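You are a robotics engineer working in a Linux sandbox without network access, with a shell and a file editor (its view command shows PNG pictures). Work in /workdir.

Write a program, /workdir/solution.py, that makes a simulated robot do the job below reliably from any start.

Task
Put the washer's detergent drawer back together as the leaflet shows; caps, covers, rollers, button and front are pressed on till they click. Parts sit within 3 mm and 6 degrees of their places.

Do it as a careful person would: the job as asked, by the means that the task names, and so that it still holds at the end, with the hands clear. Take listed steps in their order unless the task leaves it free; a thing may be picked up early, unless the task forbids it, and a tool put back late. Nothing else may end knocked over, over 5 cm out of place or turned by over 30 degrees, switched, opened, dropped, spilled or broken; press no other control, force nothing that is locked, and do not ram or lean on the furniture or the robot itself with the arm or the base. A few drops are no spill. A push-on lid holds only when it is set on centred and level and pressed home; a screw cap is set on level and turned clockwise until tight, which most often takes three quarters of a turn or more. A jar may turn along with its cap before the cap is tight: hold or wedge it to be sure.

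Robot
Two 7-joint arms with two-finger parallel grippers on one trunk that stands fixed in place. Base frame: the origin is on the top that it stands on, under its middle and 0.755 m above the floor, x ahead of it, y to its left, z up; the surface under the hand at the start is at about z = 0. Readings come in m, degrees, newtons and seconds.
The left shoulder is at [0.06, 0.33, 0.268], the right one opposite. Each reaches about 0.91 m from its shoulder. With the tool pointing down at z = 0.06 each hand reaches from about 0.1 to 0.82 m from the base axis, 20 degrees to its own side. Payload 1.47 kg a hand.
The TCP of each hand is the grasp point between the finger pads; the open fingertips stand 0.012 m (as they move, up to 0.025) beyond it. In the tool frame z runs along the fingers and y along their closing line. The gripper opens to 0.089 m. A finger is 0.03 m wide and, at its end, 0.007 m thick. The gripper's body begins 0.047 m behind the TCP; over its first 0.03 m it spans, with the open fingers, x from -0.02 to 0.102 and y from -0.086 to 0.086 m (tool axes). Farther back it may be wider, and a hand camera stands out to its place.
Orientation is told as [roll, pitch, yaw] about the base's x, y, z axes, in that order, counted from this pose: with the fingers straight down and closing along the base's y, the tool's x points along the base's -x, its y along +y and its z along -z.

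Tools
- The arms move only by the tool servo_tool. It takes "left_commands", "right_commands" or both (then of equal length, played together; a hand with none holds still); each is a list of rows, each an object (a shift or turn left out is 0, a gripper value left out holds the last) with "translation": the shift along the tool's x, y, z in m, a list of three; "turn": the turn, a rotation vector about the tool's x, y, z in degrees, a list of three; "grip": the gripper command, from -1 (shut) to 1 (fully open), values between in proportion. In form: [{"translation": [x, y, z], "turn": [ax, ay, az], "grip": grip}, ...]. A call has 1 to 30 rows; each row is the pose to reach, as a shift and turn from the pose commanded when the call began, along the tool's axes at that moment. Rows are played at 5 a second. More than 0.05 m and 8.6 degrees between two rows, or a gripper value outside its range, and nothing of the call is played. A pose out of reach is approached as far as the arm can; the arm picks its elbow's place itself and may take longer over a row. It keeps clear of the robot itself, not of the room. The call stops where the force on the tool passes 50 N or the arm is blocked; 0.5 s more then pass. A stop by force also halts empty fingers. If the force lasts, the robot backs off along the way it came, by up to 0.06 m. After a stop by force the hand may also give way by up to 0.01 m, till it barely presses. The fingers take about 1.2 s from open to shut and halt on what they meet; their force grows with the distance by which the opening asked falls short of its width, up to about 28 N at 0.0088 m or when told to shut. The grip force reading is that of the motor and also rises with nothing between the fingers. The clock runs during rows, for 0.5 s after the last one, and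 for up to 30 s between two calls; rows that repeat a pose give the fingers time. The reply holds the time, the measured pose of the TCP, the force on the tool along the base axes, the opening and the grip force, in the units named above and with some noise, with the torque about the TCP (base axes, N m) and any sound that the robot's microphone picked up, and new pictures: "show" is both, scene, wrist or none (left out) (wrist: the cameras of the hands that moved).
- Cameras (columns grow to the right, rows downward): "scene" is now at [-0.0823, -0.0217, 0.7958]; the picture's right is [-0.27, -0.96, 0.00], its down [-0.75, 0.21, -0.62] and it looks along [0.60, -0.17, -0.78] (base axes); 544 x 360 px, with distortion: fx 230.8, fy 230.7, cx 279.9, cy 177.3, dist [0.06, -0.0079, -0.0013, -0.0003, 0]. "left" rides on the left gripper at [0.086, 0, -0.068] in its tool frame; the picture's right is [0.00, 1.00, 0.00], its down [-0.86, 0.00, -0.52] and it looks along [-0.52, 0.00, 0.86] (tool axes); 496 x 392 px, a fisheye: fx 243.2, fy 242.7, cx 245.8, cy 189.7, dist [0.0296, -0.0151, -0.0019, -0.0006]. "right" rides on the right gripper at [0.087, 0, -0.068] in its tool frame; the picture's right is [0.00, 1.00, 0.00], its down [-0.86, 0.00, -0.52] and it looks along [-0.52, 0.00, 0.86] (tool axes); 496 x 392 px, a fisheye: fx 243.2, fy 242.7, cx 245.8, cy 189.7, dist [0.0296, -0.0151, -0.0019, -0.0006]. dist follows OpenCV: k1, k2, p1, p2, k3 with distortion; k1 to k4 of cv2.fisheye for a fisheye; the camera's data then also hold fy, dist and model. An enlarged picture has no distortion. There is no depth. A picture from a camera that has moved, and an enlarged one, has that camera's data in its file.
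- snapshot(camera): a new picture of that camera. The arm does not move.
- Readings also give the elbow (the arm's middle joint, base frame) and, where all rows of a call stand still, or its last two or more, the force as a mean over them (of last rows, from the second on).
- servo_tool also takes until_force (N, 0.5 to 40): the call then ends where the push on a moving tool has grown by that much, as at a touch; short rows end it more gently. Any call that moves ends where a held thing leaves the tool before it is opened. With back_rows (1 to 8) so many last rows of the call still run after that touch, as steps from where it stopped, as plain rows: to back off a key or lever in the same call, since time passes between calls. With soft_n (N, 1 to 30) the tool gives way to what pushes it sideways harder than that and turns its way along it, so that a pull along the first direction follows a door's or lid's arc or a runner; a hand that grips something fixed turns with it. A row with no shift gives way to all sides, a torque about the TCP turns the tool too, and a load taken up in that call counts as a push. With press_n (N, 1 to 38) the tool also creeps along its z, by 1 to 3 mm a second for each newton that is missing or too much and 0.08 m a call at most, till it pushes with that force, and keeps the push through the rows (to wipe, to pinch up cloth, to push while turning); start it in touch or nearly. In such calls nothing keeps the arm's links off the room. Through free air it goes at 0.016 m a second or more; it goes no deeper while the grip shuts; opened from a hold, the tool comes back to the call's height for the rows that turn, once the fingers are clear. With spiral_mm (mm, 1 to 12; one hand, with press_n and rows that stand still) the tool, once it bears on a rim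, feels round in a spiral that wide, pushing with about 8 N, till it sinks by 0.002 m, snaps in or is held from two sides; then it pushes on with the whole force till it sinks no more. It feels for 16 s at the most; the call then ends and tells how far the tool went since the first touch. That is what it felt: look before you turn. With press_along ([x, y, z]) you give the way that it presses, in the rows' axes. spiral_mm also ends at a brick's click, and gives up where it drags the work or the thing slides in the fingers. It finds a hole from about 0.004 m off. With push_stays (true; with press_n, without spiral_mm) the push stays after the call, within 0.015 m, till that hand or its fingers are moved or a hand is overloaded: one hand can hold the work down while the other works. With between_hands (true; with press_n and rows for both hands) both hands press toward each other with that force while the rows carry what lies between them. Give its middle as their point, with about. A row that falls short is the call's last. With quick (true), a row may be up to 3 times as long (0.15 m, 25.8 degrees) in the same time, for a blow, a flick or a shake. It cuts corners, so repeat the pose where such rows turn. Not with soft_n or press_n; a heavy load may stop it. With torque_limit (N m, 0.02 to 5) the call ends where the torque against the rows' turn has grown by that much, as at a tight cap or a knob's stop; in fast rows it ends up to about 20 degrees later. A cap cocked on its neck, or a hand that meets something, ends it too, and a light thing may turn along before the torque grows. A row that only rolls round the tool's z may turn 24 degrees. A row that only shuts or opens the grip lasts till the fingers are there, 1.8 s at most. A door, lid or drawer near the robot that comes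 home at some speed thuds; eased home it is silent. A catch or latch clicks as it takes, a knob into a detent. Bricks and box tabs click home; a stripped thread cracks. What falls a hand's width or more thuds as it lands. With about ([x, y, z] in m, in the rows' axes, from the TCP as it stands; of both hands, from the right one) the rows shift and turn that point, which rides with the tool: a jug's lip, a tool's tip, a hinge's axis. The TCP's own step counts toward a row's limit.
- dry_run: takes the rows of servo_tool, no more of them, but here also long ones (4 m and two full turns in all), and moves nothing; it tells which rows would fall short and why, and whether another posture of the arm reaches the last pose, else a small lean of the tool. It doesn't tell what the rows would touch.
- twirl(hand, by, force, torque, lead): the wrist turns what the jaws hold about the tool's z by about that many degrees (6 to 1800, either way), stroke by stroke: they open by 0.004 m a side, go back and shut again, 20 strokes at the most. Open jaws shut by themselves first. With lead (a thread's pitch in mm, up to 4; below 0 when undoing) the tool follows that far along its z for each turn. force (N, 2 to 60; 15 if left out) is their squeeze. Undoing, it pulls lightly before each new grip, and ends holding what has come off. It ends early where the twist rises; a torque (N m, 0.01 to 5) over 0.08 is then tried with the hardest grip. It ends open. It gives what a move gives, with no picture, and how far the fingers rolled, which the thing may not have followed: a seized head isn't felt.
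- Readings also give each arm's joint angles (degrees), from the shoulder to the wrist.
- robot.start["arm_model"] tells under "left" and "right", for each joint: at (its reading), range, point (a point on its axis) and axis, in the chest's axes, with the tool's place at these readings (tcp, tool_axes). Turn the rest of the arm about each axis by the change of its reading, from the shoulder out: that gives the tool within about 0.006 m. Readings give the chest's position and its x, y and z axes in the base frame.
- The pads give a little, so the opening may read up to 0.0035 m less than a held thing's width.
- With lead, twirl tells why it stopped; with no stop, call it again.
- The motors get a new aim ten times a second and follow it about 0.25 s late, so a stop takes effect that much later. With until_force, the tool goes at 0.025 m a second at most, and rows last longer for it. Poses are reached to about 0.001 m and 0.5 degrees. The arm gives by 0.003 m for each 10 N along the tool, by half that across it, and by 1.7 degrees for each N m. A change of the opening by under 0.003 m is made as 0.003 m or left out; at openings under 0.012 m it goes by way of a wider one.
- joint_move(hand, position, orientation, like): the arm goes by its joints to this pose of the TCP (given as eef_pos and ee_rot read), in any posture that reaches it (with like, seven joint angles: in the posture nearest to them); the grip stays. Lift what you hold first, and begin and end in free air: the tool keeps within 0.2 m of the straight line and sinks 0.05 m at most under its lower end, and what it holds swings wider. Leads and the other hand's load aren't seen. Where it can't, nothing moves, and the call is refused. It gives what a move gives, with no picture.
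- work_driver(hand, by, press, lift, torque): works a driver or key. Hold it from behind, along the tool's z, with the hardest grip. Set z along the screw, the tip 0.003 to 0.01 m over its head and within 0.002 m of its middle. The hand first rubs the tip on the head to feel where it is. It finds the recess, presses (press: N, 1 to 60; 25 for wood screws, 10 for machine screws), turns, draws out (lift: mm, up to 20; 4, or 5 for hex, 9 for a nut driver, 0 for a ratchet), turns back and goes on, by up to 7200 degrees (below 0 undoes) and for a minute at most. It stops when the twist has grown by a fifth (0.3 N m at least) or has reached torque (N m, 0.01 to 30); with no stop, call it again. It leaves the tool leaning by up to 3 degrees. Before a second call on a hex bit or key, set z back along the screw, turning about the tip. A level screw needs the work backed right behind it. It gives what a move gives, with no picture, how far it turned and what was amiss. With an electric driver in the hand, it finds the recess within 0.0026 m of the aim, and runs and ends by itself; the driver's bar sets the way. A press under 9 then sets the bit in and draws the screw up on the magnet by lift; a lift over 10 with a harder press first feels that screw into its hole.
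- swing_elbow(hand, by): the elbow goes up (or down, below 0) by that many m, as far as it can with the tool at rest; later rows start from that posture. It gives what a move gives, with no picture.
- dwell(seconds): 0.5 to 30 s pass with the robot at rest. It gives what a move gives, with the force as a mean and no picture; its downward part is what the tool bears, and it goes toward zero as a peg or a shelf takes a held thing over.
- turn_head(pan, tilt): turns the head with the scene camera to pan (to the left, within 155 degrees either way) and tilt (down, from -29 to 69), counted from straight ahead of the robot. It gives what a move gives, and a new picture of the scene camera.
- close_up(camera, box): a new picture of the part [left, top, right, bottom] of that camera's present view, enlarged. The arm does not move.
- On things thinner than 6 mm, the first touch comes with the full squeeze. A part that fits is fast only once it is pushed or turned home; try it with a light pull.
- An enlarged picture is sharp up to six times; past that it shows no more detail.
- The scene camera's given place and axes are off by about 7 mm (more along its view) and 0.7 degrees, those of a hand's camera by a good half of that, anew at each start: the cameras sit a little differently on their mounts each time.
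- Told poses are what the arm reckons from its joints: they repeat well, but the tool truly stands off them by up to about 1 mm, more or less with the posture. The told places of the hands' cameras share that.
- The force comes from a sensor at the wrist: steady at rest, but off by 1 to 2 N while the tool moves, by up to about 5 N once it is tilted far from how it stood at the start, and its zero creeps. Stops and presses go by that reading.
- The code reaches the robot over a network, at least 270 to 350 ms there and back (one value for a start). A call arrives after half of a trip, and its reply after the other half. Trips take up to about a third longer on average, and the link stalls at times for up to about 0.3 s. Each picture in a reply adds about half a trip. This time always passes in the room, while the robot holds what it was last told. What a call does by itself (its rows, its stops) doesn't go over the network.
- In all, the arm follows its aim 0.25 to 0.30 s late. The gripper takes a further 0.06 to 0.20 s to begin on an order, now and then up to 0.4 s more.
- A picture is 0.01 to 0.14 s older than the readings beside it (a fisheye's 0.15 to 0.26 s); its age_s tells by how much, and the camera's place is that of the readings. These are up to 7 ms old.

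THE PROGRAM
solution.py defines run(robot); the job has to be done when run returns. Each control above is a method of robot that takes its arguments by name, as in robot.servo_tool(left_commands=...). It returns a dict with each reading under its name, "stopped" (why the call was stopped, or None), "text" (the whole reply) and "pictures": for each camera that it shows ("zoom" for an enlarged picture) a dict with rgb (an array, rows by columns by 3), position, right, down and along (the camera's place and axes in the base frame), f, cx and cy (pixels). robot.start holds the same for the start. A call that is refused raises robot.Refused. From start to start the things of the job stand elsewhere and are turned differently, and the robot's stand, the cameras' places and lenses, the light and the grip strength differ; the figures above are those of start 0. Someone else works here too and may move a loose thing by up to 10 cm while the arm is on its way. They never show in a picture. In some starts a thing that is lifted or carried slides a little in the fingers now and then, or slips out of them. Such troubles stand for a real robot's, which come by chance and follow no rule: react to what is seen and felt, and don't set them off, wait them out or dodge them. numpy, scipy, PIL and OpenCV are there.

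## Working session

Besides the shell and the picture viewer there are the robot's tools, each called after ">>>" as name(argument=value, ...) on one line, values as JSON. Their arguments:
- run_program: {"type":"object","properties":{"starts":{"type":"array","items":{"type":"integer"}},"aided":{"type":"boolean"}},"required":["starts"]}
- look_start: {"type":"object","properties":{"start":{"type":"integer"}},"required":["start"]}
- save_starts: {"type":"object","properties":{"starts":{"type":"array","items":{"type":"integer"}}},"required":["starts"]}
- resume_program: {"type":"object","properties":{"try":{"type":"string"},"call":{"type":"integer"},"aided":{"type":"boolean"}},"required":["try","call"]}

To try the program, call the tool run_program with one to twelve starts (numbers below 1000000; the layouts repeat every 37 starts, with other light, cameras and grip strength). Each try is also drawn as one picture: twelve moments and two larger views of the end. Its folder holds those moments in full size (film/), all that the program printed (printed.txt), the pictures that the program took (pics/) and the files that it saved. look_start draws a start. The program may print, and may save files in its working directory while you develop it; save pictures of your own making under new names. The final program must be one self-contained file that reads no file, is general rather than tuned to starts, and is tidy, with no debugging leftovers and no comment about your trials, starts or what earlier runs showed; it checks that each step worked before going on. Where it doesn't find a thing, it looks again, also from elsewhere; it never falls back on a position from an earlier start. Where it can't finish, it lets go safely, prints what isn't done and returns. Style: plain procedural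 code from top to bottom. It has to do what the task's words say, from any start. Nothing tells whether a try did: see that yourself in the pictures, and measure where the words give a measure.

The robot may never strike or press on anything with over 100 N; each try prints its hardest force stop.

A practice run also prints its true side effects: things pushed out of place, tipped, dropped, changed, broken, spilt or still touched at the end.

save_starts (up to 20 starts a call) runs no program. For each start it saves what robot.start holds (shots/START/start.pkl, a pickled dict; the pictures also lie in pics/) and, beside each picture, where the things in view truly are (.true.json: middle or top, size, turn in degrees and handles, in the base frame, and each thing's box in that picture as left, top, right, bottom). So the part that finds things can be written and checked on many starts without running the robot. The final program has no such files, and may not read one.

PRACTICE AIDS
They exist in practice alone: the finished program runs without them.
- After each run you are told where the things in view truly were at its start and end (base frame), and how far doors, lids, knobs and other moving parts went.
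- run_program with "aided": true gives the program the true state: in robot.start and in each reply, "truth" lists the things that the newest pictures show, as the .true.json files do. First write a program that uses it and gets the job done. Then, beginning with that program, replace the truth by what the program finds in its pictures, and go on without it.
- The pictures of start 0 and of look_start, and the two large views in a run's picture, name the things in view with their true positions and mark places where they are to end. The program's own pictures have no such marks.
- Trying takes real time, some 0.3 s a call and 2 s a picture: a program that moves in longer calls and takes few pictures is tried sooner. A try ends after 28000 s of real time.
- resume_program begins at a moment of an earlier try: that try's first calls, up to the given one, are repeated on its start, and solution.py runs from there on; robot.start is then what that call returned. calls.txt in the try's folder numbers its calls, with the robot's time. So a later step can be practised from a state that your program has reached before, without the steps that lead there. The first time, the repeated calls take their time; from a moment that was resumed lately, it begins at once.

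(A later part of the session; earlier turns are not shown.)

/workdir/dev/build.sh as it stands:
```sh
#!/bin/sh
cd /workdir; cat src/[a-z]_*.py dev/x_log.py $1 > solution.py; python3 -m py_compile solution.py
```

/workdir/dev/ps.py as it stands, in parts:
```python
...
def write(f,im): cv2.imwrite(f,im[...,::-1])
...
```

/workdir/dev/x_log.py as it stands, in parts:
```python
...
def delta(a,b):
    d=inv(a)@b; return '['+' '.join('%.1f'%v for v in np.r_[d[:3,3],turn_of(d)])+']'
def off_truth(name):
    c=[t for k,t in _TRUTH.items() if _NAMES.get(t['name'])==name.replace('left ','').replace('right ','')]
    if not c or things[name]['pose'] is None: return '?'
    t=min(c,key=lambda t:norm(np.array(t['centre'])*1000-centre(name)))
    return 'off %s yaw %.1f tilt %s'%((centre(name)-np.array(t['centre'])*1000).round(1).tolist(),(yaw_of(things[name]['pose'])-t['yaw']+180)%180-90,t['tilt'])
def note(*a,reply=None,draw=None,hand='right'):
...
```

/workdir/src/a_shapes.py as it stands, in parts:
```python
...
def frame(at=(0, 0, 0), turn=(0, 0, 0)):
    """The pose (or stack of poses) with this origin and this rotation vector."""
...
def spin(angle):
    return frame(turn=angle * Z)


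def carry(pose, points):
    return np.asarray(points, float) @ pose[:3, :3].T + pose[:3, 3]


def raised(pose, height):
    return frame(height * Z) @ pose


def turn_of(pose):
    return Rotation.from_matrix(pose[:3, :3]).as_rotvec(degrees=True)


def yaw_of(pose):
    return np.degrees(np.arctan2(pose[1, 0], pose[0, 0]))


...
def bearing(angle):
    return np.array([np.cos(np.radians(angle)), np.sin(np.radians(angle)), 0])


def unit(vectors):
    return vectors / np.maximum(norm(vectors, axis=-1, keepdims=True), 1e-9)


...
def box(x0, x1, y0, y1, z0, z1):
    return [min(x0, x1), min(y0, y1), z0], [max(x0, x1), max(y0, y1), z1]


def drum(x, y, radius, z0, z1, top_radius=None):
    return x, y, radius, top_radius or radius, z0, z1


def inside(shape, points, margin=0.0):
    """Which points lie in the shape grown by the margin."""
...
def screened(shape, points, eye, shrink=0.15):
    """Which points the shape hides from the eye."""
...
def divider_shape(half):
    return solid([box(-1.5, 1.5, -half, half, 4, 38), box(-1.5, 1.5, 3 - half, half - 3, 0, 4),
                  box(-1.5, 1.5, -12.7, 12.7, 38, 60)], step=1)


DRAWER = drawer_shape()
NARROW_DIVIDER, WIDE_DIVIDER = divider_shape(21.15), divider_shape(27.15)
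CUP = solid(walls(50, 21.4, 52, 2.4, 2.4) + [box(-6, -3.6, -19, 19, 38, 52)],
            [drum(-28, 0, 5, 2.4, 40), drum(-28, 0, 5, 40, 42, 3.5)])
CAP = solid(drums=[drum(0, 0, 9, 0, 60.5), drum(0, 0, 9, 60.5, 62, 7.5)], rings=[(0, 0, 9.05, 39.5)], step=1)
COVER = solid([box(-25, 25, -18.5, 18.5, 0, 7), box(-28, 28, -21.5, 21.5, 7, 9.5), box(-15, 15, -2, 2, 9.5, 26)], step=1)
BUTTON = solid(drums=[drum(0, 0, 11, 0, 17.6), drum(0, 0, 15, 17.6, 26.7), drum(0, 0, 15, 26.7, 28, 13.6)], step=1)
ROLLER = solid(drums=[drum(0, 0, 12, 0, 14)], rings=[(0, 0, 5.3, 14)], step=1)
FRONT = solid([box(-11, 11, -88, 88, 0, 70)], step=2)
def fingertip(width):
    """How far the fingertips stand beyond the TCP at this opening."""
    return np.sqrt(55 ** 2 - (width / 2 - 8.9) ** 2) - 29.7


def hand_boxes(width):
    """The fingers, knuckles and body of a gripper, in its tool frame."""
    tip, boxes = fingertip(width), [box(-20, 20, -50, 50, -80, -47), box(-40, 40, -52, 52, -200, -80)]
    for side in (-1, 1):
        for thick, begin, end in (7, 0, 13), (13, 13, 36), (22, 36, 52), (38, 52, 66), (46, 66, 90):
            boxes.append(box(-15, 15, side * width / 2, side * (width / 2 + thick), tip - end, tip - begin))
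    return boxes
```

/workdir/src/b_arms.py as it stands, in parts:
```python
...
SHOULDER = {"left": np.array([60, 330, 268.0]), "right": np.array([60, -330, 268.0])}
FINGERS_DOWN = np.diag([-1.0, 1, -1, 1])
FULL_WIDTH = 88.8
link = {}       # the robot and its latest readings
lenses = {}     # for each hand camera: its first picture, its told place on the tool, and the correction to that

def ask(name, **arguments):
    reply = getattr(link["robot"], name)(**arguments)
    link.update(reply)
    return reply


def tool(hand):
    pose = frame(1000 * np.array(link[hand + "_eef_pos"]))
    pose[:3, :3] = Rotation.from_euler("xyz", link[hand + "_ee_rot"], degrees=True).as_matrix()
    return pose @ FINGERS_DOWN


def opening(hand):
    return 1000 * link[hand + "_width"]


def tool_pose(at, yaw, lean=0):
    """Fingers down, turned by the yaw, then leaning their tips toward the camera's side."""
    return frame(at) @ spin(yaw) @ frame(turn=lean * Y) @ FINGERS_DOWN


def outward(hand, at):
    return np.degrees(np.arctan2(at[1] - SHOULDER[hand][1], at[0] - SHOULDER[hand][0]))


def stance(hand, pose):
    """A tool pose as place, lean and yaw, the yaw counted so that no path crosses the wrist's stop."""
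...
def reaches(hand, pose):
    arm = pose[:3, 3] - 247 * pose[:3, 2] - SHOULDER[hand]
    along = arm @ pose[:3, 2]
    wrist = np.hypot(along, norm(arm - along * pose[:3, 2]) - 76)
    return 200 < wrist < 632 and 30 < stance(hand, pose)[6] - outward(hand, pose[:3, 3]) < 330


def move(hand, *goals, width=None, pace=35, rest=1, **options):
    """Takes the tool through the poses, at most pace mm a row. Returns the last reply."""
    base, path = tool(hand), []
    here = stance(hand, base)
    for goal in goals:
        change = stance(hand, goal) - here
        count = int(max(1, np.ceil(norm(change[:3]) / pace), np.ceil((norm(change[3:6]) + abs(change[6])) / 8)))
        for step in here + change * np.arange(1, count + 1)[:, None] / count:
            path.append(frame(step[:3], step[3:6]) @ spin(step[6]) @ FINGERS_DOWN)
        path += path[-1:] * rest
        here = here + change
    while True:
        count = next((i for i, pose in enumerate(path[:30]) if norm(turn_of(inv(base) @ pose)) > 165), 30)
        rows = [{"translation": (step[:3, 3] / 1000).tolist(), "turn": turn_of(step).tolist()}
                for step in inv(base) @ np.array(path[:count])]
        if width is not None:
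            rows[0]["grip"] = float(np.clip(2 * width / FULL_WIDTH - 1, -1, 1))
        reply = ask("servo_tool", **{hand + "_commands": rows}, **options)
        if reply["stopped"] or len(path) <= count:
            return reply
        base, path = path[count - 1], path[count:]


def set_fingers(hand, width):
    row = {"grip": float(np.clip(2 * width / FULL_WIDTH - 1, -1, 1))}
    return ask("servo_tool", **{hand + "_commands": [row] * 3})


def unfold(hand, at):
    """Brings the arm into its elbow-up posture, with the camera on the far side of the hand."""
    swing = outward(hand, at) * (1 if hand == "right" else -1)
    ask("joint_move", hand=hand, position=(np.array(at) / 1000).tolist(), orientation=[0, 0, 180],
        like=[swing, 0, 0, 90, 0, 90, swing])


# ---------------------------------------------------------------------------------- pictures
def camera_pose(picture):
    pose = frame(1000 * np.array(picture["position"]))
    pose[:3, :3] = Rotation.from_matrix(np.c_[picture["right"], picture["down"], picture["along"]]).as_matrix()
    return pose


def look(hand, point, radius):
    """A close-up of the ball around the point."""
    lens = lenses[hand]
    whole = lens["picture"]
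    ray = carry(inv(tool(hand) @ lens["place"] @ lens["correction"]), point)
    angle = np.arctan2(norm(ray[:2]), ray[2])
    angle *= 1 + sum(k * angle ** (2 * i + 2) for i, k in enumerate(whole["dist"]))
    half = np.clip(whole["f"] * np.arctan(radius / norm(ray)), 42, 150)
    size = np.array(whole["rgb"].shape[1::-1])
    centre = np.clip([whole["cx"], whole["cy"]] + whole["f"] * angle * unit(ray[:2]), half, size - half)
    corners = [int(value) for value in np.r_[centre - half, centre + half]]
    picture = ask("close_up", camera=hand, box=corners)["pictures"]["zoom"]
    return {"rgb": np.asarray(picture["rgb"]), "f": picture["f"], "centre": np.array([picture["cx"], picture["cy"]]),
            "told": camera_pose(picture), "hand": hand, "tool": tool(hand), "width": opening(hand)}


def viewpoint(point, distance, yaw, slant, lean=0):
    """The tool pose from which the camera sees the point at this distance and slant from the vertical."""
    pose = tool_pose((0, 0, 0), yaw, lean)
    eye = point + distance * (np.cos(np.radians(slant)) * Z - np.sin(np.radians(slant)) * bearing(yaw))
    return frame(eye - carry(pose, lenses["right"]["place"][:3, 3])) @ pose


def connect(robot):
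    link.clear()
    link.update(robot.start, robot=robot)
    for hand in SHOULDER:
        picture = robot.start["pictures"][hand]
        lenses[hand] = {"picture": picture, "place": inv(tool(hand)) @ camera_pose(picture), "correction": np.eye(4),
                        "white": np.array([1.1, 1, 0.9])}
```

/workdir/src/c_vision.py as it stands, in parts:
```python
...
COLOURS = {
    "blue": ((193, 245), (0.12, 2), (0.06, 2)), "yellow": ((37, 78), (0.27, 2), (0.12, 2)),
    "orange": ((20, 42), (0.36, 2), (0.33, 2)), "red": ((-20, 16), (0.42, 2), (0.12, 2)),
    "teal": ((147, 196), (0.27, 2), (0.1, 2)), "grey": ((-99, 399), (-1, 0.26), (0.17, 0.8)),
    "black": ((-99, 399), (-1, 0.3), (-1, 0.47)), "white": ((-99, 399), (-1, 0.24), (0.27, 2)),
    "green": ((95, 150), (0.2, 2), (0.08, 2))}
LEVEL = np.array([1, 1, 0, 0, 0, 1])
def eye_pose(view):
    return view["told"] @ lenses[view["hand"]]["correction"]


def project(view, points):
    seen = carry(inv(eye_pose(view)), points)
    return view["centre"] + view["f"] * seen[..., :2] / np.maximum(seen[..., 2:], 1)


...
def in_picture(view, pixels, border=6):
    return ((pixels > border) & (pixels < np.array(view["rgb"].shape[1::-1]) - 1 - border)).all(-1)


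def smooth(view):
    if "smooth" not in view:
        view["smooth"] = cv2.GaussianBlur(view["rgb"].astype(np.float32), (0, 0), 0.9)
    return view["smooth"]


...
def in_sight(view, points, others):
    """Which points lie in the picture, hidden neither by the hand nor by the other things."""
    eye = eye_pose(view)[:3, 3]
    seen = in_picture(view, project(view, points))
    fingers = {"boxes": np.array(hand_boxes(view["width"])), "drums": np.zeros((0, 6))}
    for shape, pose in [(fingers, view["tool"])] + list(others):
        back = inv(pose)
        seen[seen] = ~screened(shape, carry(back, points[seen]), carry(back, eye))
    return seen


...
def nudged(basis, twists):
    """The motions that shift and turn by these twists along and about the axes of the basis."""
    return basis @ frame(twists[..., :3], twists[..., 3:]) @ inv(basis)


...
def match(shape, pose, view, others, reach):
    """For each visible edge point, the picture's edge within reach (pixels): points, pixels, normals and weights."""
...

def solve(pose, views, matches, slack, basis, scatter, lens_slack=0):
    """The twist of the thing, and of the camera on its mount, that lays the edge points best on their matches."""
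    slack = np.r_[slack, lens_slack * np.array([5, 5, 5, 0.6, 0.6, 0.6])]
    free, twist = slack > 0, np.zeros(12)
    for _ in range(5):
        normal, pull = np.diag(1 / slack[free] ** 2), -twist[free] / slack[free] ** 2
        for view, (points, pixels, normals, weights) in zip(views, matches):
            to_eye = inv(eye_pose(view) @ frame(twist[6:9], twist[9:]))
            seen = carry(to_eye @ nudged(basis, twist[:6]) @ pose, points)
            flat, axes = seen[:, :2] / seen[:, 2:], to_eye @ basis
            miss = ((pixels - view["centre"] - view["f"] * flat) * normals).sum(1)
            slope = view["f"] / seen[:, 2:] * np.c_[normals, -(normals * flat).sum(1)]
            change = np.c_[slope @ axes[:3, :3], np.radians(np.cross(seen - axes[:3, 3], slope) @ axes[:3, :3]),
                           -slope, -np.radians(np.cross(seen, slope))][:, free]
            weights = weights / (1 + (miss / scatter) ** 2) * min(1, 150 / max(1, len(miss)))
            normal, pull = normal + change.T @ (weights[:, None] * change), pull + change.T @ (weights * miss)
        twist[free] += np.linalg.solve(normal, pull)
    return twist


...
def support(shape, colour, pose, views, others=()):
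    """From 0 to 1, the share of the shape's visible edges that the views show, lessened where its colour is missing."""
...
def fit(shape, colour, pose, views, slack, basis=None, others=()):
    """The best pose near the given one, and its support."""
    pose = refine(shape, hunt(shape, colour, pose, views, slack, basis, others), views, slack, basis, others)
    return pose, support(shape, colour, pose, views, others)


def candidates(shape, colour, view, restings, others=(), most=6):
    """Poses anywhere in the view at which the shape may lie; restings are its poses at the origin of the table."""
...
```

View /workdir/dev/a.png

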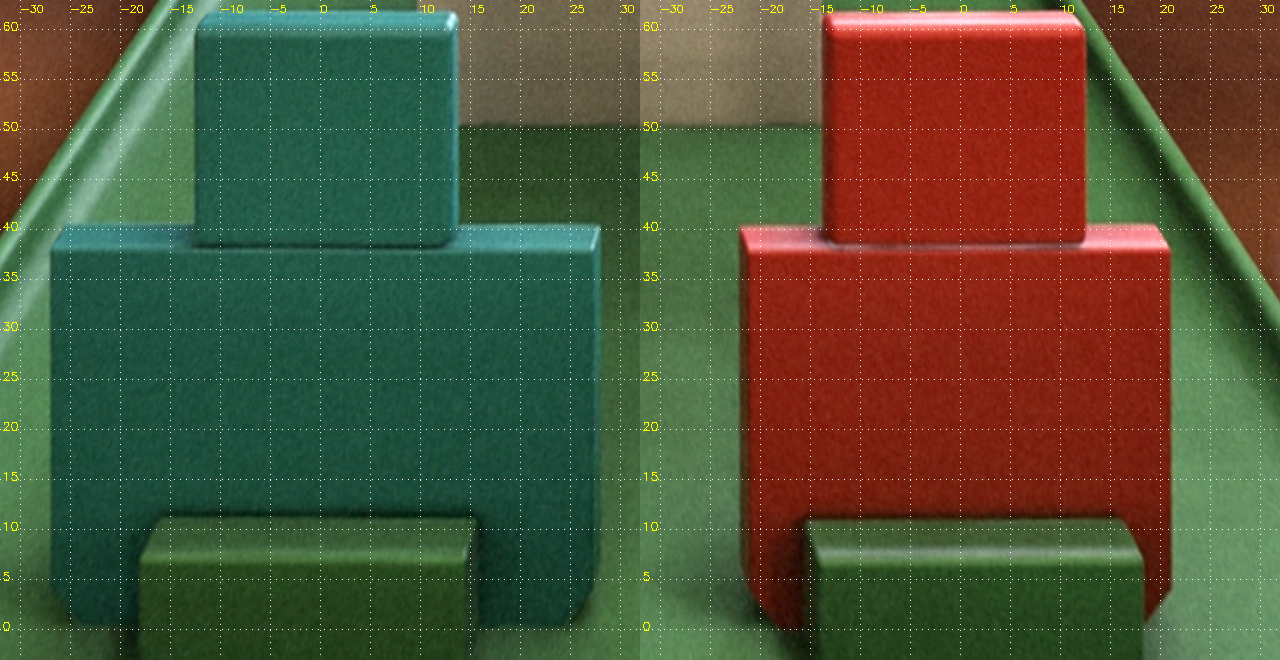

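```bash
cd /workdir/src && python3 - <<'EOF'
s=open('a_shapes.py').read()
s=s.replace('box(-1.5, 1.5, -12.7, 12.7, 38, 60)','box(-1.5, 1.5, -12.8, 12.8, 38, 60)').replace('box(-6, -3.6, -19, 19, 38, 52)','box(-6, -3.6, -19, 19, 41, 52)')
open('a_shapes.py','w').write(s)

s=open('b_arms.py').read()
a=s.index('def move(');b=s.index('def set_fingers')
s=s[:a]+'''def grip_value(width):
    return float(np.clip(2 * width / FULL_WIDTH - 1, -1, 1))


def move(hand, *goals, width=None, pace=35, rest=1, **options):
    """Takes the tool through the poses, at most pace mm a row. Returns the last reply."""
    path, here = [], stance(hand, aims[hand])
    for goal in goals:
        change = stance(hand, goal) - here
        count = int(max(1, np.ceil(norm(change[:3]) / pace), np.ceil((norm(change[3:6]) + abs(change[6])) / min(8, 2 * pace))))
        for step in here + change * np.arange(1, count + 1)[:, None] / count:
            path.append(frame(step[:3], step[3:6]) @ spin(step[6]) @ FINGERS_DOWN)
        path += path[-1:] * rest
        here = here + change
    while True:
        start = aims[hand]
        count = next((i for i, pose in enumerate(path[:30]) if norm(turn_of(inv(start) @ pose)) > 165), min(30, len(path)))
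        rows = [{"translation": (step[:3, 3] / 1000).tolist(), "turn": turn_of(step).tolist()}
                for step in inv(start) @ np.array(path[:count])]
        if width is not None:
            rows[0]["grip"] = grip_value(width)
        reply = ask("servo_tool", **{hand + "_commands": rows}, **options)
        if reply["stopped"]:
            aims[hand] = halted_at(hand, [start] + path[:count])
            return reply
        aims[hand], path = path[count - 1], path[count:]
        if not path:
            return reply


def halted_at(hand, path):
    """Where a stop has left the commanded pose: on the path, abreast of the tool."""
    between = [a @ frame(share * (inv(a) @ b)[:3, 3], share * turn_of(inv(a) @ b))
               for a, b in zip(path, path[1:]) for share in np.linspace(0, 1, 21)]
    nearest = min(between, key=lambda pose: offset(pose, tool(hand)))
    return nearest if offset(nearest, tool(hand)) < 4 else tool(hand)


def offset(pose, other):
    return norm(pose[:3, 3] - other[:3, 3]) + norm(turn_of(inv(pose) @ other))


def trim_aim(hand):
    """In free air the tool stands at its commanded pose, so their difference is an error in the reckoning."""
    error = inv(aims[hand]) @ tool(hand)
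    share = 0.3 if offset(np.eye(4), error) < 2 else 1
    aims[hand] = aims[hand] @ frame(share * error[:3, 3], share * turn_of(error))


def force(hand):
    return np.array(link[hand + "_contact_force"])


'''+s[b:]
s=s.replace('''    row = {"grip": float(np.clip(2 * width / FULL_WIDTH - 1, -1, 1))}
    return ask("servo_tool", **{hand + "_commands": [row] * 3})''','''    return ask("servo_tool", **{hand + "_commands": [{"grip": grip_value(width)}] * 3})''')
s=s.replace('''        like=[swing, 0, 0, 90, 0, 90, swing])
''','''        like=[swing, 0, 0, 90, 0, 90, swing])
    aims[hand] = tool(hand)
''')
s=s.replace('''lenses = {}     # for each hand camera: its first picture, its told place on the tool, and the correction to that''','''aims = {}       # the pose that each hand is commanded to
lenses = {}     # for each camera: a whole picture, its told place, the correction to that, and its colour cast''')
a=s.index('def look(');b=s.index('def viewpoint')
s=s[:a]+'''def robot_parts():
    """Shapes and poses of the hands and arms, for what they hide."""
    parts = []
    for hand in SHOULDER:
        pose = tool(hand)
        parts.append(({"boxes": np.array(hand_boxes(opening(hand))), "drums": np.zeros((0, 6))}, pose))
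        joints = [SHOULDER[hand] * [1, 1, 0], SHOULDER[hand], 1000 * np.array(link[hand + "_elbow"]), carry(pose, -247 * Z)]
        for a, b in zip(joints, joints[1:]):
            limb = frame(a)
            limb[:3, :3] = Rotation.align_vectors([b - a], [Z])[0].as_matrix()
            parts.append(({"boxes": np.zeros((0, 2, 3)), "drums": np.array([drum(0, 0, 80, -50, norm(b - a) + 50)])}, limb))
    return parts


def look(camera, point, radius):
    """A close-up of the ball around the point."""
    lens = lenses[camera]
    whole = lens["picture"]
    ray = carry(inv((tool(camera) if camera in SHOULDER else np.eye(4)) @ lens["place"] @ lens["correction"]), point)
    spread = np.arctan2(norm(ray[:2]), ray[2]) + np.arctan(radius / norm(ray)) * np.array([-1, 1])
    if whole["model"] != "fisheye":
        spread = np.tan(spread.clip(-1.2, 1.2))
    spread = whole["f"] * spread * (1 + whole["dist"][0] * spread ** 2 + whole["dist"][1] * spread ** 4)
    half = np.clip(np.ptp(spread) / 2, 42, 150)
    size = np.array(whole["rgb"].shape[1::-1])
    middle = np.clip([whole["cx"], whole["cy"]] + spread.mean() * unit(ray[:2]), half, size - half)
    corners = [int(value) for value in np.r_[middle - half, middle + half]]
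    picture = ask("close_up", camera=camera, box=corners)["pictures"]["zoom"]
    return {"rgb": np.asarray(picture["rgb"]), "f": picture["f"], "centre": np.array([picture["cx"], picture["cy"]]),
            "told": camera_pose(picture), "camera": camera, "robot": robot_parts()}


'''+s[b:]
a=s.index('def connect')
s=s[:a]+'''def connect(robot):
    link.clear()
    link.update(robot.start, robot=robot)
    aims.update({hand: tool(hand) for hand in SHOULDER})
    pictures = dict(robot.start["pictures"], **ask("turn_head", pan=-16, tilt=52)["pictures"])
    for camera, picture in pictures.items():
        lenses[camera] = {"picture": picture, "place": inv(aims.get(camera, np.eye(4))) @ camera_pose(picture),
                          "correction": np.eye(4), "white": np.array([1.1, 1, 0.9])}
'''
open('b_arms.py','w').write(s)

s=open('c_vision.py').read()
s=s.replace('view["hand"]','view["camera"]')
s=s.replace('''    fingers = {"boxes": np.array(hand_boxes(view["width"])), "drums": np.zeros((0, 6))}
    for shape, pose in [(fingers, view["tool"])] + list(others):
        back = inv(pose)
        seen[seen] = ~screened(shape, carry(back, points[seen]), carry(back, eye))
''','''    for shape, pose in view["robot"] + list(others):
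        back = inv(pose)
        if not inside(shape, carry(back, eye[None]))[0]:
            seen[seen] = ~screened(shape, carry(back, points[seen]), carry(back, eye))
''').replace('neither by the hand nor','neither by the robot nor')
s=s.replace('''def solve(pose, views, matches, slack, basis, scatter, lens_slack=0):''','''def solve(pose, views, matches, slack, basis, scatter, lens_slack=np.zeros(6)):''').replace('''np.r_[slack, lens_slack * np.array([5, 5, 5, 0.6, 0.6, 0.6])]''','np.r_[slack, lens_slack]')
open('c_vision.py','w').write(s)
EOF
cat > d_job.py <<'EOF'


# ---------------------------------------------------------------------------------- the things


def part(shape, colour, repeat, host, seat, entry, grips, heel=0, short=0, press=None):
    """repeat: the turn after which it looks the same (0: round). seat: its place on its host. entry: the height
    over the seat at which it meets the host. grips: (point between the pads, fingertips' depth past it, yaw, width).
    heel: half its length, if it goes in one end first. short: how far over its seat the fingers have to let go.
    press: the opening and the points with which it is pressed till it clicks."""
    return {"shape": shape, "colour": colour, "repeat": repeat, "host": host, "seat": frame(seat), "entry": entry,
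            "grips": grips, "heel": heel, "short": short, "press": press, "pose": None, "done": False}


def divider(shape, colour, x, y):
    return part(shape, colour, 180, "drawer", (x, y, 3), 39, [((0, 0, 50), 9, 90, 3)])


def cup(colour, y):
    return part(CUP, colour, 360, "drawer", (46, y, 3), 39, [((0, 0, 46.5), 5.5, 0, 42.8)], heel=50)


def cap(colour):
    return part(CAP, colour, 0, colour + " cup", (-28, 0, 2.4), 40, [((0, 0, 52), 10, 0, 18)], short=10, press=(0, [(0, 0, 62)]))


def cover(colour):
    return part(COVER, colour, 180, colour + " cup", (22, 0, 45), 7, [((0, 0, 18), 7, 0, 4)], heel=25, press=(0, [(0, 0, 26)]))


def roller(y):
    return part(ROLLER, "black", 0, "drawer", (-116, y, 23.5), 15.5, [((0, 0, 7), 5.5, 0, 24)], press=(11, [(-4, 0, 14)]))


def kit():
    """The drawer and its parts, in the leaflet's order."""
    return {
        "drawer": part(DRAWER, "white", 360, None, (0, 0, 0), 0, []),
        "red divider": divider(NARROW_DIVIDER, "red", -55, -53),
        "grey divider": divider(WIDE_DIVIDER, "grey", -70, 0),
        "teal divider": divider(WIDE_DIVIDER, "teal", 20, 0),
        "blue cup": cup("blue", 53), "yellow cup": cup("yellow", -53),
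        "blue cap": cap("blue"), "yellow cap": cap("yellow"),
        "blue cover": cover("blue"), "yellow cover": cover("yellow"),
        "button": part(BUTTON, "orange", 0, "drawer", (-65, 53, 33), 14, [((0, 0, 22), 9, 0, 30)], press=(0, [(0, 0, 28)])),
        "left roller": roller(59), "right roller": roller(-59),
        "front": part(FRONT, "white", 360, "drawer", (112, 0, 4), 30, [((0, 0, 58), 12, 90, 22)], press=(0, [(0, 0, 70)]))}


things = {}


def others(*names):
    """Shapes and poses of all known things but the named ones."""
    return [(thing["shape"], thing["pose"]) for name, thing in things.items() if name not in names and thing["pose"] is not None]


def riders(name):
    """The parts that have been fitted to this thing, and to those."""
    return [rider for other, thing in things.items() if thing["host"] == name and thing["done"] for rider in [other] + riders(other)]


def set_pose(name, pose):
    """Notes where the thing is now; what is fitted to it goes along."""
    for rider in riders(name):
        things[rider]["pose"] = pose @ inv(things[name]["pose"]) @ things[rider]["pose"]
    things[name]["pose"] = pose


def centre(name):
    return carry(things[name]["pose"], things[name]["shape"]["middle"])


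def seat(name):
    return things[things[name]["host"]]["pose"] @ things[name]["seat"]


def refit(name, views, slack, basis=None):
    thing = things[name]
    return fit(thing["shape"], thing["colour"], thing["pose"], views, slack, basis, others(name))


def clearance(pose, width, obstacles):
    """The gap between the hand at this tool pose and the nearest of the obstacles, 20 at the most."""
    boxes = np.array(hand_boxes(width) + [box(20, 104, -18, 18, -110, -50)])
    gap = 20.0
    for shape, place in obstacles:
        points = carry(inv(pose) @ place, shape["skin"])
        points = points[(points[:, 2] < 45) & (np.abs(points[:, 1]) < 110) & (np.abs(points[:, 0] - 32) < 92)][:, None]
        if len(points):
            gap = min(gap, np.maximum(boxes[:, 0] - points, points - boxes[:, 1]).max(2).min())
    return gap


# ---------------------------------------------------------------------------------- finding

TRAY = 5


def search(name, views):
    """The best pose of the thing, standing anywhere in the first view, and its support in all views."""
    thing, around = things[name], others(name, *riders(name))
    shape, colour, repeat = thing["shape"], thing["colour"], thing["repeat"]
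    step = 5 if shape["radius"] > 80 else 10
    restings = [raised(spin(yaw), 0 if name == "drawer" else TRAY) for yaw in range(0, repeat or 1, step)]
    slack = [5, 5, 5, 0.5, 0.5, 3] if name == "drawer" else [3, 3, 0, 0, 0, 5 * bool(repeat)]
    poses = candidates(shape, colour, views[0], restings, around)
    if repeat == 360:
        poses += [pose @ spin(180) for pose in poses[:2]]
    found = [(None, 0)]
    for pose in poses:
        pose, seen = fit(shape, colour, pose, views[:1], slack, others=around)
        found.append((pose, np.mean([seen] + [fit(shape, colour, pose, [view], [2, 2, 0, 0, 0, bool(repeat)], others=around)[1] for view in views[1:]])))
    note(name, sorted(round(float(f[1]), 2) for f in found)[::-1][:6])
    return max(found, key=lambda entry: entry[1])


def calibrate(camera, views, drawer_slack, lens_slack):
    """Finds how the camera sits on its mount, and its colour cast, from views of the drawer."""
    lens, pose, around = lenses[camera], things["drawer"]["pose"], others("drawer")
    slack = np.r_[[max(1, 1.3 * lens_slack[0], np.radians(lens_slack[3]) * norm(eye_pose(views[0])[:3, 3] - pose[:3, 3]))] * 3, [lens_slack[3]] * 3]
    matches = [match(DRAWER, refit("drawer", [view], slack)[0], view, around, 2.5) for view in views]
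    if drawer_slack:
        pose = frame(pose[:3, 3] * [1, 1, 0], yaw_of(pose) * Z)
    for scatter in 6, 1, 0.7:
        basis = frame(pose[:3, 3])
        twist = solve(pose, views, matches, drawer_slack * LEVEL, basis, scatter, lens_slack)
        pose = nudged(basis, twist[:6]) @ pose
        lens["correction"] = lens["correction"] @ frame(twist[6:9], twist[9:])
        matches = [match(DRAWER, pose, view, around, 2.5) for view in views]
    set_pose("drawer", pose)
    return support(DRAWER, "white", pose, views, around)


def balance(view):
    """Takes the camera's colour cast from the drawer, which is grey."""
    pixels = project(view, carry(things["drawer"]["pose"], DRAWER["skin"] * [0.7, 0.7, 0] + 30 * Z))
    columns, rows = np.round(pixels[in_picture(view, pixels)]).astype(int).T
    colours = smooth(view)[rows, columns]
    lenses[view["camera"]]["white"] = np.median(colours / colours.mean(1, keepdims=True), 0)
    for colour in COLOURS:
        view.pop(colour, None)


# ---------------------------------------------------------------------------------- handling

CLEAR = 92      # the height over all parts, at which things are carried


def travel(hand, goal, height, **options):
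    """Goes up to that height of the TCP, across, and down to the goal."""
    here = aims[hand]
    height = max(height, min(here[2, 3], goal[2, 3]))
    way = [raised(pose, height - pose[2, 3]) for pose in (here, goal) if pose[2, 3] < height - 1]
    if norm(here[:2, 3] - goal[:2, 3]) < 8 and norm(turn_of(inv(here) @ goal)) < 8:
        way = []
    reply = move(hand, *way, goal, **options)
    trim_aim(hand)
    return reply


def grip_pose(grip, yaw, lean, shift=0):
    """The tool's pose in the part's frame."""
    point, depth, _, width = grip
    return tool_pose(point, yaw, lean) @ frame((shift, 0, depth - fingertip(width)))


def choose_grip(hand, name):
    """The best way to take the part so that it can be fitted: the tool's pose in the part's frame, the opening."""
    thing, choices = things[name], []
    target, around = seat(name), others(name)
    for grip in thing["grips"]:
        width = grip[3]
        for yaw in (grip[2], grip[2] + 180) if thing["repeat"] else range(0, 360, 15):
            for lean in 0, 10, 20:
                for shift in (0, 4, -4) if "roller" in name else (0,):
                    hold = grip_pose(grip, yaw, lean, shift)
                    take = thing["pose"] @ hold
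                    if not (reaches(hand, take) and reaches(hand, raised(take, 100))):
                        continue
                    room = clearance(take, width + 12, around)
                    for turn in range(0, 360, thing["repeat"] or 90):
                        put = target @ spin(turn if thing["repeat"] else turn - yaw) @ hold
                        if reaches(hand, put) and reaches(hand, raised(put, 70)):
                            gap = clearance(raised(put, thing["short"]), width + 6, around)
                            cost = (lean / 5 + abs(shift) / 4 + 3 * max(0, 4 - room) + 3 * max(0, 2.5 - gap) + abs(stance(hand, put)[6] - 180) / 60
                                    + abs(stance(hand, take)[6] - stance(hand, put)[6]) / 90)
                            choices.append((cost, hold, width, inv(target) @ put @ inv(hold), room, gap))
    return min(choices, key=lambda choice: choice[0]) if choices else None


def heard_click(reply):
    return "click" in reply["text"]


def pick(hand, name):
    thing = things[name]
    cost, hold, width, turned, room, gap = choose_grip(hand, name)
    note(name, "grip", round(cost, 1), stance(hand, thing["pose"] @ hold).round(), round(room, 1), round(gap, 1))
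    hover = raised(thing["pose"] @ hold, 50)
    aside = min((hover @ frame(side * 60 * Y) for side in (-1, 1)), key=lambda pose: norm(pose[:3, 3] - SHOULDER[hand]))
    views = []
    for pose in raised(aside, max(0, CLEAR + 25 - aside[2, 3])), hover:
        travel(hand, pose, CLEAR + 25, width=70)
        views.append(look(hand, centre(name), thing["shape"]["radius"] + 25))
    before = thing["pose"]
    thing["pose"], seen = refit(name, views, [3, 3, 0.5, 0.7, 0.7, 3 * bool(thing["repeat"])])
    note(name, "seen", round(seen, 2), delta(before, thing["pose"]), off_truth(name), draw=(views[0], [name]))
    if seen < 0.4:
        return None
    thing["pose"] = frame(carry(thing["pose"], thing["grips"][0][0]), yaw_of(thing["pose"]) * Z) @ frame(-np.array(thing["grips"][0][0]))
    take = thing["pose"] @ hold
    move(hand, raised(take, 28), width=max(width + 12, 14), rest=4)
    reply = move(hand, take, pace=5, until_force=5)
    if reply["stopped"]:
        note(name, "down", delta(take, tool(hand)), reply=reply)
        return None
    reply = set_fingers(hand, 0)
    hold = inv(thing["pose"]) @ tool(hand)
    note(name, "gripped", reply=reply)
    move(hand, raised(aims[hand], 20), pace=10, rest=0)
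    return hold, width, turned


def measure_at_seat(hand, name, hold):
    """Measures the host and the held part in the same pictures; returns the tool's pose in the part's frame."""
    thing = things[name]
    host = thing["host"]
    thing["pose"] = tool(hand) @ inv(hold)
    views = [look(hand, seat(name)[:3, 3] + thing["entry"] * Z, 110), look(hand, centre(name) - 8 * Z, thing["shape"]["radius"] + 22)]
    before = things["drawer"]["pose"]
    pose, seen = refit("drawer", views, [2, 2, 0.4, 0.15, 0.15, 1])
    set_pose("drawer", pose)
    note("drawer", round(seen, 2), delta(before, pose))
    if seen < 0.4:
        return None
    if host != "drawer":
        before = things[host]["pose"]
        pose, seen = refit(host, views, [0.7, 0.5, 0.3, 0.2, 0.2, 0.5])
        set_pose(host, pose)
        note(host, round(seen, 2), delta(things["drawer"]["pose"] @ things[host]["seat"], pose))
    afar = look("scene", (centre(name) + centre("drawer")) / 2, 100)
    before = lenses["scene"]["correction"]
    seen = calibrate("scene", [afar], 0, [0, 0, 0, 0.15, 0.15, 0])
    note("head", round(seen, 2), delta(before, lenses["scene"]["correction"]))
    before, basis = thing["pose"], tool(hand) @ frame(15 * Z)
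    thing["pose"], seen = refit(name, [views[1], afar], [2.5, 0.7, 2, 0.4, 2.5, 0.5], basis)
    note(name, "in hand", round(seen, 2), round(support(thing["shape"], thing["colour"], thing["pose"], [afar], others(name)), 2),
         delta(basis, thing["pose"] @ inv(before) @ basis), draw=(afar, [name, host]))
    note(draw=(views[1], [name, host]))
    return inv(thing["pose"]) @ tool(hand) if seen > 0.4 else None


def enter(hand, name, hold, turned):
    """Feels the part into the mouth of its seat; returns its pose at the seat, or None."""
    thing = things[name]
    heel, entry, depth = thing["heel"], thing["entry"], 4.5
    if heel:
        shifts = [(0, side) for side in (0, 0.6, -0.6, 1.2, -1.2, 1.8, -1.8)]
        tipped = frame((heel - 2.5, 0, 0), (6 if heel > 40 else 10) * Y) @ frame(-heel * X)
    else:
        shifts = [(0, 0)] + [radius * bearing(angle)[:2] for radius in (1.5, 2.7) for angle in range(0, 360, 60)]
        tipped = np.eye(4)
    for shift in shifts:
        target = seat(name) @ frame((*shift, 0))
        put = target @ tipped @ turned @ hold
        move(hand, raised(put, entry + 7), raised(put, entry + 2), pace=5, rest=0)
        reply = move(hand, raised(put, entry - depth), pace=1.5, until_force=3)
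        note(name, "enter", np.round(shift, 1), delta(raised(target @ tipped, entry), tool(hand) @ inv(turned @ hold)), reply=reply)
        if tool(hand)[2, 3] - put[2, 3] < entry - depth + 1.8:
            if heel:
                target = target @ frame(1.2 * X)
                move(hand, raised(target @ frame(2.5 * X) @ tipped @ turned @ hold, entry - depth + 0.7), pace=2, rest=0)
                reply = move(hand, raised(target @ turned @ hold, entry - depth + 0.7), pace=1.5, until_force=5)
                note(name, "level", delta(raised(target, entry), tool(hand) @ inv(turned @ hold)), reply=reply)
            return target @ turned
    return None


def press(hand, name, yaw, clicked):
    """Presses on the part with the fingertips, ever harder, till it clicks home."""
    thing = things[name]
    gape, spots = thing["press"]
    for spot in spots:
        top = tool_pose(carry(seat(name), spot) + fingertip(gape) * Z, yaw)
        away = bearing(outward(hand, top[:3, 3]))
        move(hand, raised(top, 14 + thing["short"]), width=gape, rest=6)
        rest = force(hand)
        reply = move(hand, raised(top, -2), pace=2.5, until_force=3)
        note(name, "touch", delta(top, tool(hand)), reply=reply)
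        clicked |= heard_click(reply)
        for push in 10, 20, 30, 39, 39:
            # The arm gives under the push, upward and outward; the command makes up for both.
            sunk = raised(top, tool(hand)[2, 3] - top[2, 3])
            goal = frame(sunk[:3, 3] - 0.3 * push * (Z + away), 0.04 * push * np.cross(Z, away)) @ frame(-sunk[:3, 3]) @ sunk
            reply = move(hand, goal, pace=2)
            note(name, "press", push, delta(top, tool(hand)), reply=reply)
            clicked |= heard_click(reply)
            if clicked and push > 10:
                break
        move(hand, raised(top, tool(hand)[2, 3] - top[2, 3]), raised(top, 30), pace=8, rest=0)
    return clicked


def place(hand, name, hold, width, turned):
    thing = things[name]
    over = max(thing["entry"], 38 if name == "front" else 0, 50 if "cap" in name else 0, 20) + 12
    reply = travel(hand, raised(seat(name) @ turned @ hold, over), CLEAR + hold[2, 3], pace=30)
    note(name, "carried", reply=reply)
    if abs(opening(hand) - width) > 2.5:
        return False
    hold = measure_at_seat(hand, name, hold)
    if hold is None:
        return False
    if name == "front":
        move(hand, *[raised(seat(name) @ frame(2 * X) @ turned @ hold, height) for height in (44, 36)], pace=4, until_force=4)
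    target = enter(hand, name, hold, turned)
    if target is None:
        return False
    put = target @ hold
    reply = move(hand, raised(put, thing["short"] or -1.5), pace=3, until_force=6)
    note(name, "in", delta(put, tool(hand)), reply=reply)
    clicked = heard_click(reply)
    set_fingers(hand, max(12, width + 6))
    thing["pose"], thing["done"] = seat(name) @ turned, True
    move(hand, raised(aims[hand], 30))
    if thing["press"]:
        press(hand, name, stance(hand, put)[6], clicked)
    move(hand, raised(aims[hand], max(0, CLEAR + 25 - aims[hand][2, 3])) @ frame(35 * Y), width=70, rest=3)
    views = [look(hand, centre(name), thing["shape"]["radius"] + 50)]
    set_pose("drawer", refit("drawer", views, [2, 2, 0.4, 0.15, 0.15, 1])[0])
    views.append(look("scene", centre(name), 100))
    calibrate("scene", views[1:], 0, [0, 0, 0, 0.15, 0.15, 0])
    pose, seen = refit(name, views, [1, 1, 3, 1, 1, 1])
    note(name, "after", round(seen, 2), delta(thing["pose"], pose), off_truth(name), draw=(views[0], [name]))
    return seen > 0.4


def run(robot):
    connect(robot)
    things.clear()
    things.update(kit())
    for hand in SHOULDER:
        if tool(hand)[2, 3] < 340:
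            move(hand, raised(tool(hand), 350 - tool(hand)[2, 3]))
    unfold("left", (400, 440, 340))
    unfold("right", (520, -250, 340))
    hand, spot = "right", np.array([540, -200, 20.0])
    move(hand, viewpoint(spot, 400, 180, 12, -6), pace=45)
    views = [look(hand, spot, 290)]
    things["drawer"]["pose"], seen = search("drawer", views)
    for yaw, slant, lean, distance in (250, 25, 0, 300), (180, 5, -15, 230), (110, 25, 0, 300), (150, 35, 12, 250):
        move(hand, viewpoint(centre("drawer"), distance, yaw, slant, lean), pace=45)
        views.append(look(hand, centre("drawer"), 150))
    seen = calibrate(hand, views[::-1], 20, [5, 5, 5, 0.6, 0.6, 0.6])
    balance(views[2])
    note("calibrated", round(seen, 2), delta(np.eye(4), lenses[hand]["correction"]), lenses[hand]["white"].round(2))
    for y, names in (-480, ["front", "red divider", "grey divider", "teal divider", "left roller", "right roller"]), (90, [
            "blue cup", "yellow cup", "blue cover", "yellow cover", "blue cap", "yellow cap", "button"]):
        spot, views = np.array([520, y, 20.0]), []
        for yaw in (140, 180) if y < 0 else (270, 210):
            move(hand, viewpoint(spot, 330, yaw, 25, 0), pace=45)
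            views.insert(0, look(hand, spot, 190))
        if y < 0:
            view = look("scene", centre("drawer"), 150)
            seen = calibrate("scene", [view], 0, [7, 7, 12, 0.7, 0.7, 0.7])
            balance(view)
            note("head", round(seen, 2), delta(np.eye(4), lenses["scene"]["correction"]), lenses["scene"]["white"].round(2), draw=(view, ["drawer"]))
        for name in names:
            things[name]["pose"], seen = search(name, views)
            note(name, round(seen, 2), off_truth(name))
        note(draw=(views[0], names))
    for name in list(things)[1:]:
        held = pick(hand, name)
        if not (held and place(hand, name, *held)):
            print("failed", name)
            look("scene", centre("drawer"), 300)
            break
    move(hand, raised(aims[hand], 120))
EOF
../dev/build.sh
```

```text
(no output)
```

>>> run_program(starts=[4,6,10], aided=true)

```text
start 4: the program ran to its end; ended at 637 s after 358 calls; force stops 0; side effects: none; picture: runs/013_start4/film.png
truly, at the start (base frame, m): detergent drawer middle [0.509, -0.227, 0.024], turned 95.0 degrees; liquid gate middle [0.52, -0.635, 0.035], turned 86.0 degrees; powder baffle middle [0.525, -0.555, 0.035], turned 86.0 degrees; prewash divider middle [0.53, -0.48, 0.035], turned 86.0 degrees; bleach cup middle [0.475, -0.04, 0.031], turned 90.0 degrees; softener cup middle [0.475, 0.033, 0.031], turned 90.0 degrees; yellow siphon cap middle [0.493, 0.107, 0.036], turned 90.0 degrees; yellow cup cover middle [0.578, -0.036, 0.018], turned 90.0 degrees; guide roller middle [0.59, -0.567, 0.012], turned 86.0 degrees; blue siphon cap middle [0.437, 0.107, 0.036], turned 90.0 degrees; blue cup cover middle [0.578, 0.037, 0.018], turned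 90.0 degrees; guide roller middle [0.594, -0.503, 0.012], turned 86.0 degrees; release button middle [0.57, 0.115, 0.019], turned 90.0 degrees; drawer front panel middle [0.457, -0.556, 0.04], turned 86.0 degrees; green drying tray middle [0.51, 0.045, 0.006], turned 90.0 degrees; detergent drawer leaflet middle [0.26, -0.25, 0.133], turned 90.0 degrees
truly, at the end (base frame, m): detergent drawer middle [0.503, -0.229, 0.024], turned 95.0 degrees; liquid gate middle [0.527, -0.227, 0.034], turned 95.0 degrees; powder baffle middle [0.437, -0.234, 0.034], turned 95.0 degrees; prewash divider middle [0.456, -0.286, 0.034], turned 95.0 degrees; bleach cup middle [0.558, -0.278, 0.03], turned 95.0 degrees; softener cup middle [0.549, -0.172, 0.03], turned 95.0 degrees; yellow siphon cap middle [0.53, -0.28, 0.044], turned 94.0 degrees; yellow cup cover middle [0.58, -0.276, 0.063], turned 95.0 degrees; guide roller middle [0.386, -0.18, 0.031], turned 87.0 degrees; blue siphon cap middle [0.521, -0.175, 0.043], turned 95.0 degrees; blue cup cover middle [0.571, -0.17, 0.063], turned 95.0 degrees; guide roller middle [0.396, -0.297, 0.032], turned 92.0 degrees; release button middle [0.438, -0.181, 0.049], turned 96.0 degrees; drawer front panel middle [0.618, -0.219, 0.04], turned 95.0 degrees; detergent drawer leaflet middle [0.26, -0.25, 0.133], turned 90.0 degrees; green drying tray middle [0.51, 0.045, 0.006], turned 90.0 degrees

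start 6: the program ran to its end; ended at 416 s after 224 calls; force stops 0; side effects: none; picture: runs/013_start6/film.png
truly, at the start (base frame, m): detergent drawer middle [0.535, -0.267, 0.024], turned 88.0 degrees; liquid gate middle [0.506, -0.623, 0.035], turned 83.0 degrees; powder baffle middle [0.516, -0.543, 0.035], turned 83.0 degrees; prewash divider middle [0.525, -0.469, 0.035], turned 83.0 degrees; bleach cup middle [0.475, -0.04, 0.031], turned 90.0 degrees; softener cup middle [0.475, 0.033, 0.031], turned 90.0 degrees; yellow siphon cap middle [0.493, 0.107, 0.036], turned 90.0 degrees; yellow cup cover middle [0.578, -0.036, 0.018], turned 90.0 degrees; guide roller middle [0.579, -0.558, 0.012], turned 83.0 degrees; blue siphon cap middle [0.437, 0.107, 0.036], turned 90.0 degrees; blue cup cover middle [0.578, 0.037, 0.018], turned 90.0 degrees; guide roller middle [0.587, -0.494, 0.012], turned 83.0 degrees; release button middle [0.57, 0.115, 0.019], turned 90.0 degrees; drawer front panel middle [0.447, -0.54, 0.04], turned 83.0 degrees; detergent drawer leaflet middle [0.26, -0.25, 0.133], turned 90.0 degrees; green drying tray middle [0.51, 0.045, 0.006], turned 90.0 degrees
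truly, at the end (base frame, m): detergent drawer middle [0.534, -0.268, 0.024], turned 88.0 degrees; liquid gate middle [0.557, -0.269, 0.034], turned 88.0 degrees; powder baffle middle [0.467, -0.266, 0.034], turned 87.0 degrees; prewash divider middle [0.48, -0.318, 0.034], turned 88.0 degrees; bleach cup middle [0.581, -0.323, 0.03], turned 88.0 degrees; softener cup middle [0.586, -0.217, 0.03], turned 88.0 degrees; yellow siphon cap middle [0.553, -0.322, 0.044], turned 87.0 degrees; yellow cup cover middle [0.578, -0.037, 0.018], turned 89.0 degrees; guide roller middle [0.579, -0.558, 0.012], turned 83.0 degrees; blue siphon cap middle [0.558, -0.216, 0.044], turned 88.0 degrees; blue cup cover middle [0.608, -0.218, 0.063], turned 88.0 degrees; guide roller middle [0.587, -0.494, 0.012], turned 83.0 degrees; release button middle [0.57, 0.115, 0.019], turned 90.0 degrees; drawer front panel middle [0.447, -0.54, 0.04], turned 83.0 degrees; green drying tray middle [0.51, 0.045, 0.006], turned 90.0 degrees; detergent drawer leaflet middle [0.26, -0.25, 0.133], turned 90.0 degrees
failed yellow cover

start 10: the program ran to its end; ended at 234 s after 116 calls; force stops 0; side effects: none; picture: runs/013_start10/film.png
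truly, at the start (base frame, m): detergent drawer middle [0.532, -0.226, 0.024], turned 108.0 degrees; liquid gate middle [0.495, -0.573, 0.035], turned 87.0 degrees; powder baffle middle [0.499, -0.493, 0.035], turned 87.0 degrees; prewash divider middle [0.503, -0.418, 0.035], turned 87.0 degrees; bleach cup middle [0.475, 0.01, 0.031], turned 90.0 degrees; softener cup middle [0.475, 0.083, 0.031], turned 90.0 degrees; yellow siphon cap middle [0.493, 0.157, 0.036], turned 90.0 degrees; yellow cup cover middle [0.578, 0.014, 0.018], turned 90.0 degrees; guide roller middle [0.564, -0.503, 0.012], turned 87.0 degrees; blue siphon cap middle [0.437, 0.157, 0.036], turned 90.0 degrees; blue cup cover middle [0.578, 0.087, 0.018], turned 90.0 degrees; guide roller middle [0.567, -0.439, 0.012], turned 87.0 degrees; release button middle [0.57, 0.165, 0.019], turned 90.0 degrees; drawer front panel middle [0.431, -0.495, 0.04], turned 87.0 degrees; detergent drawer leaflet middle [0.26, -0.2, 0.133], turned 90.0 degrees; green drying tray middle [0.51, 0.095, 0.006], turned 90.0 degrees
truly, at the end (base frame, m): 
failed yellow cup
```

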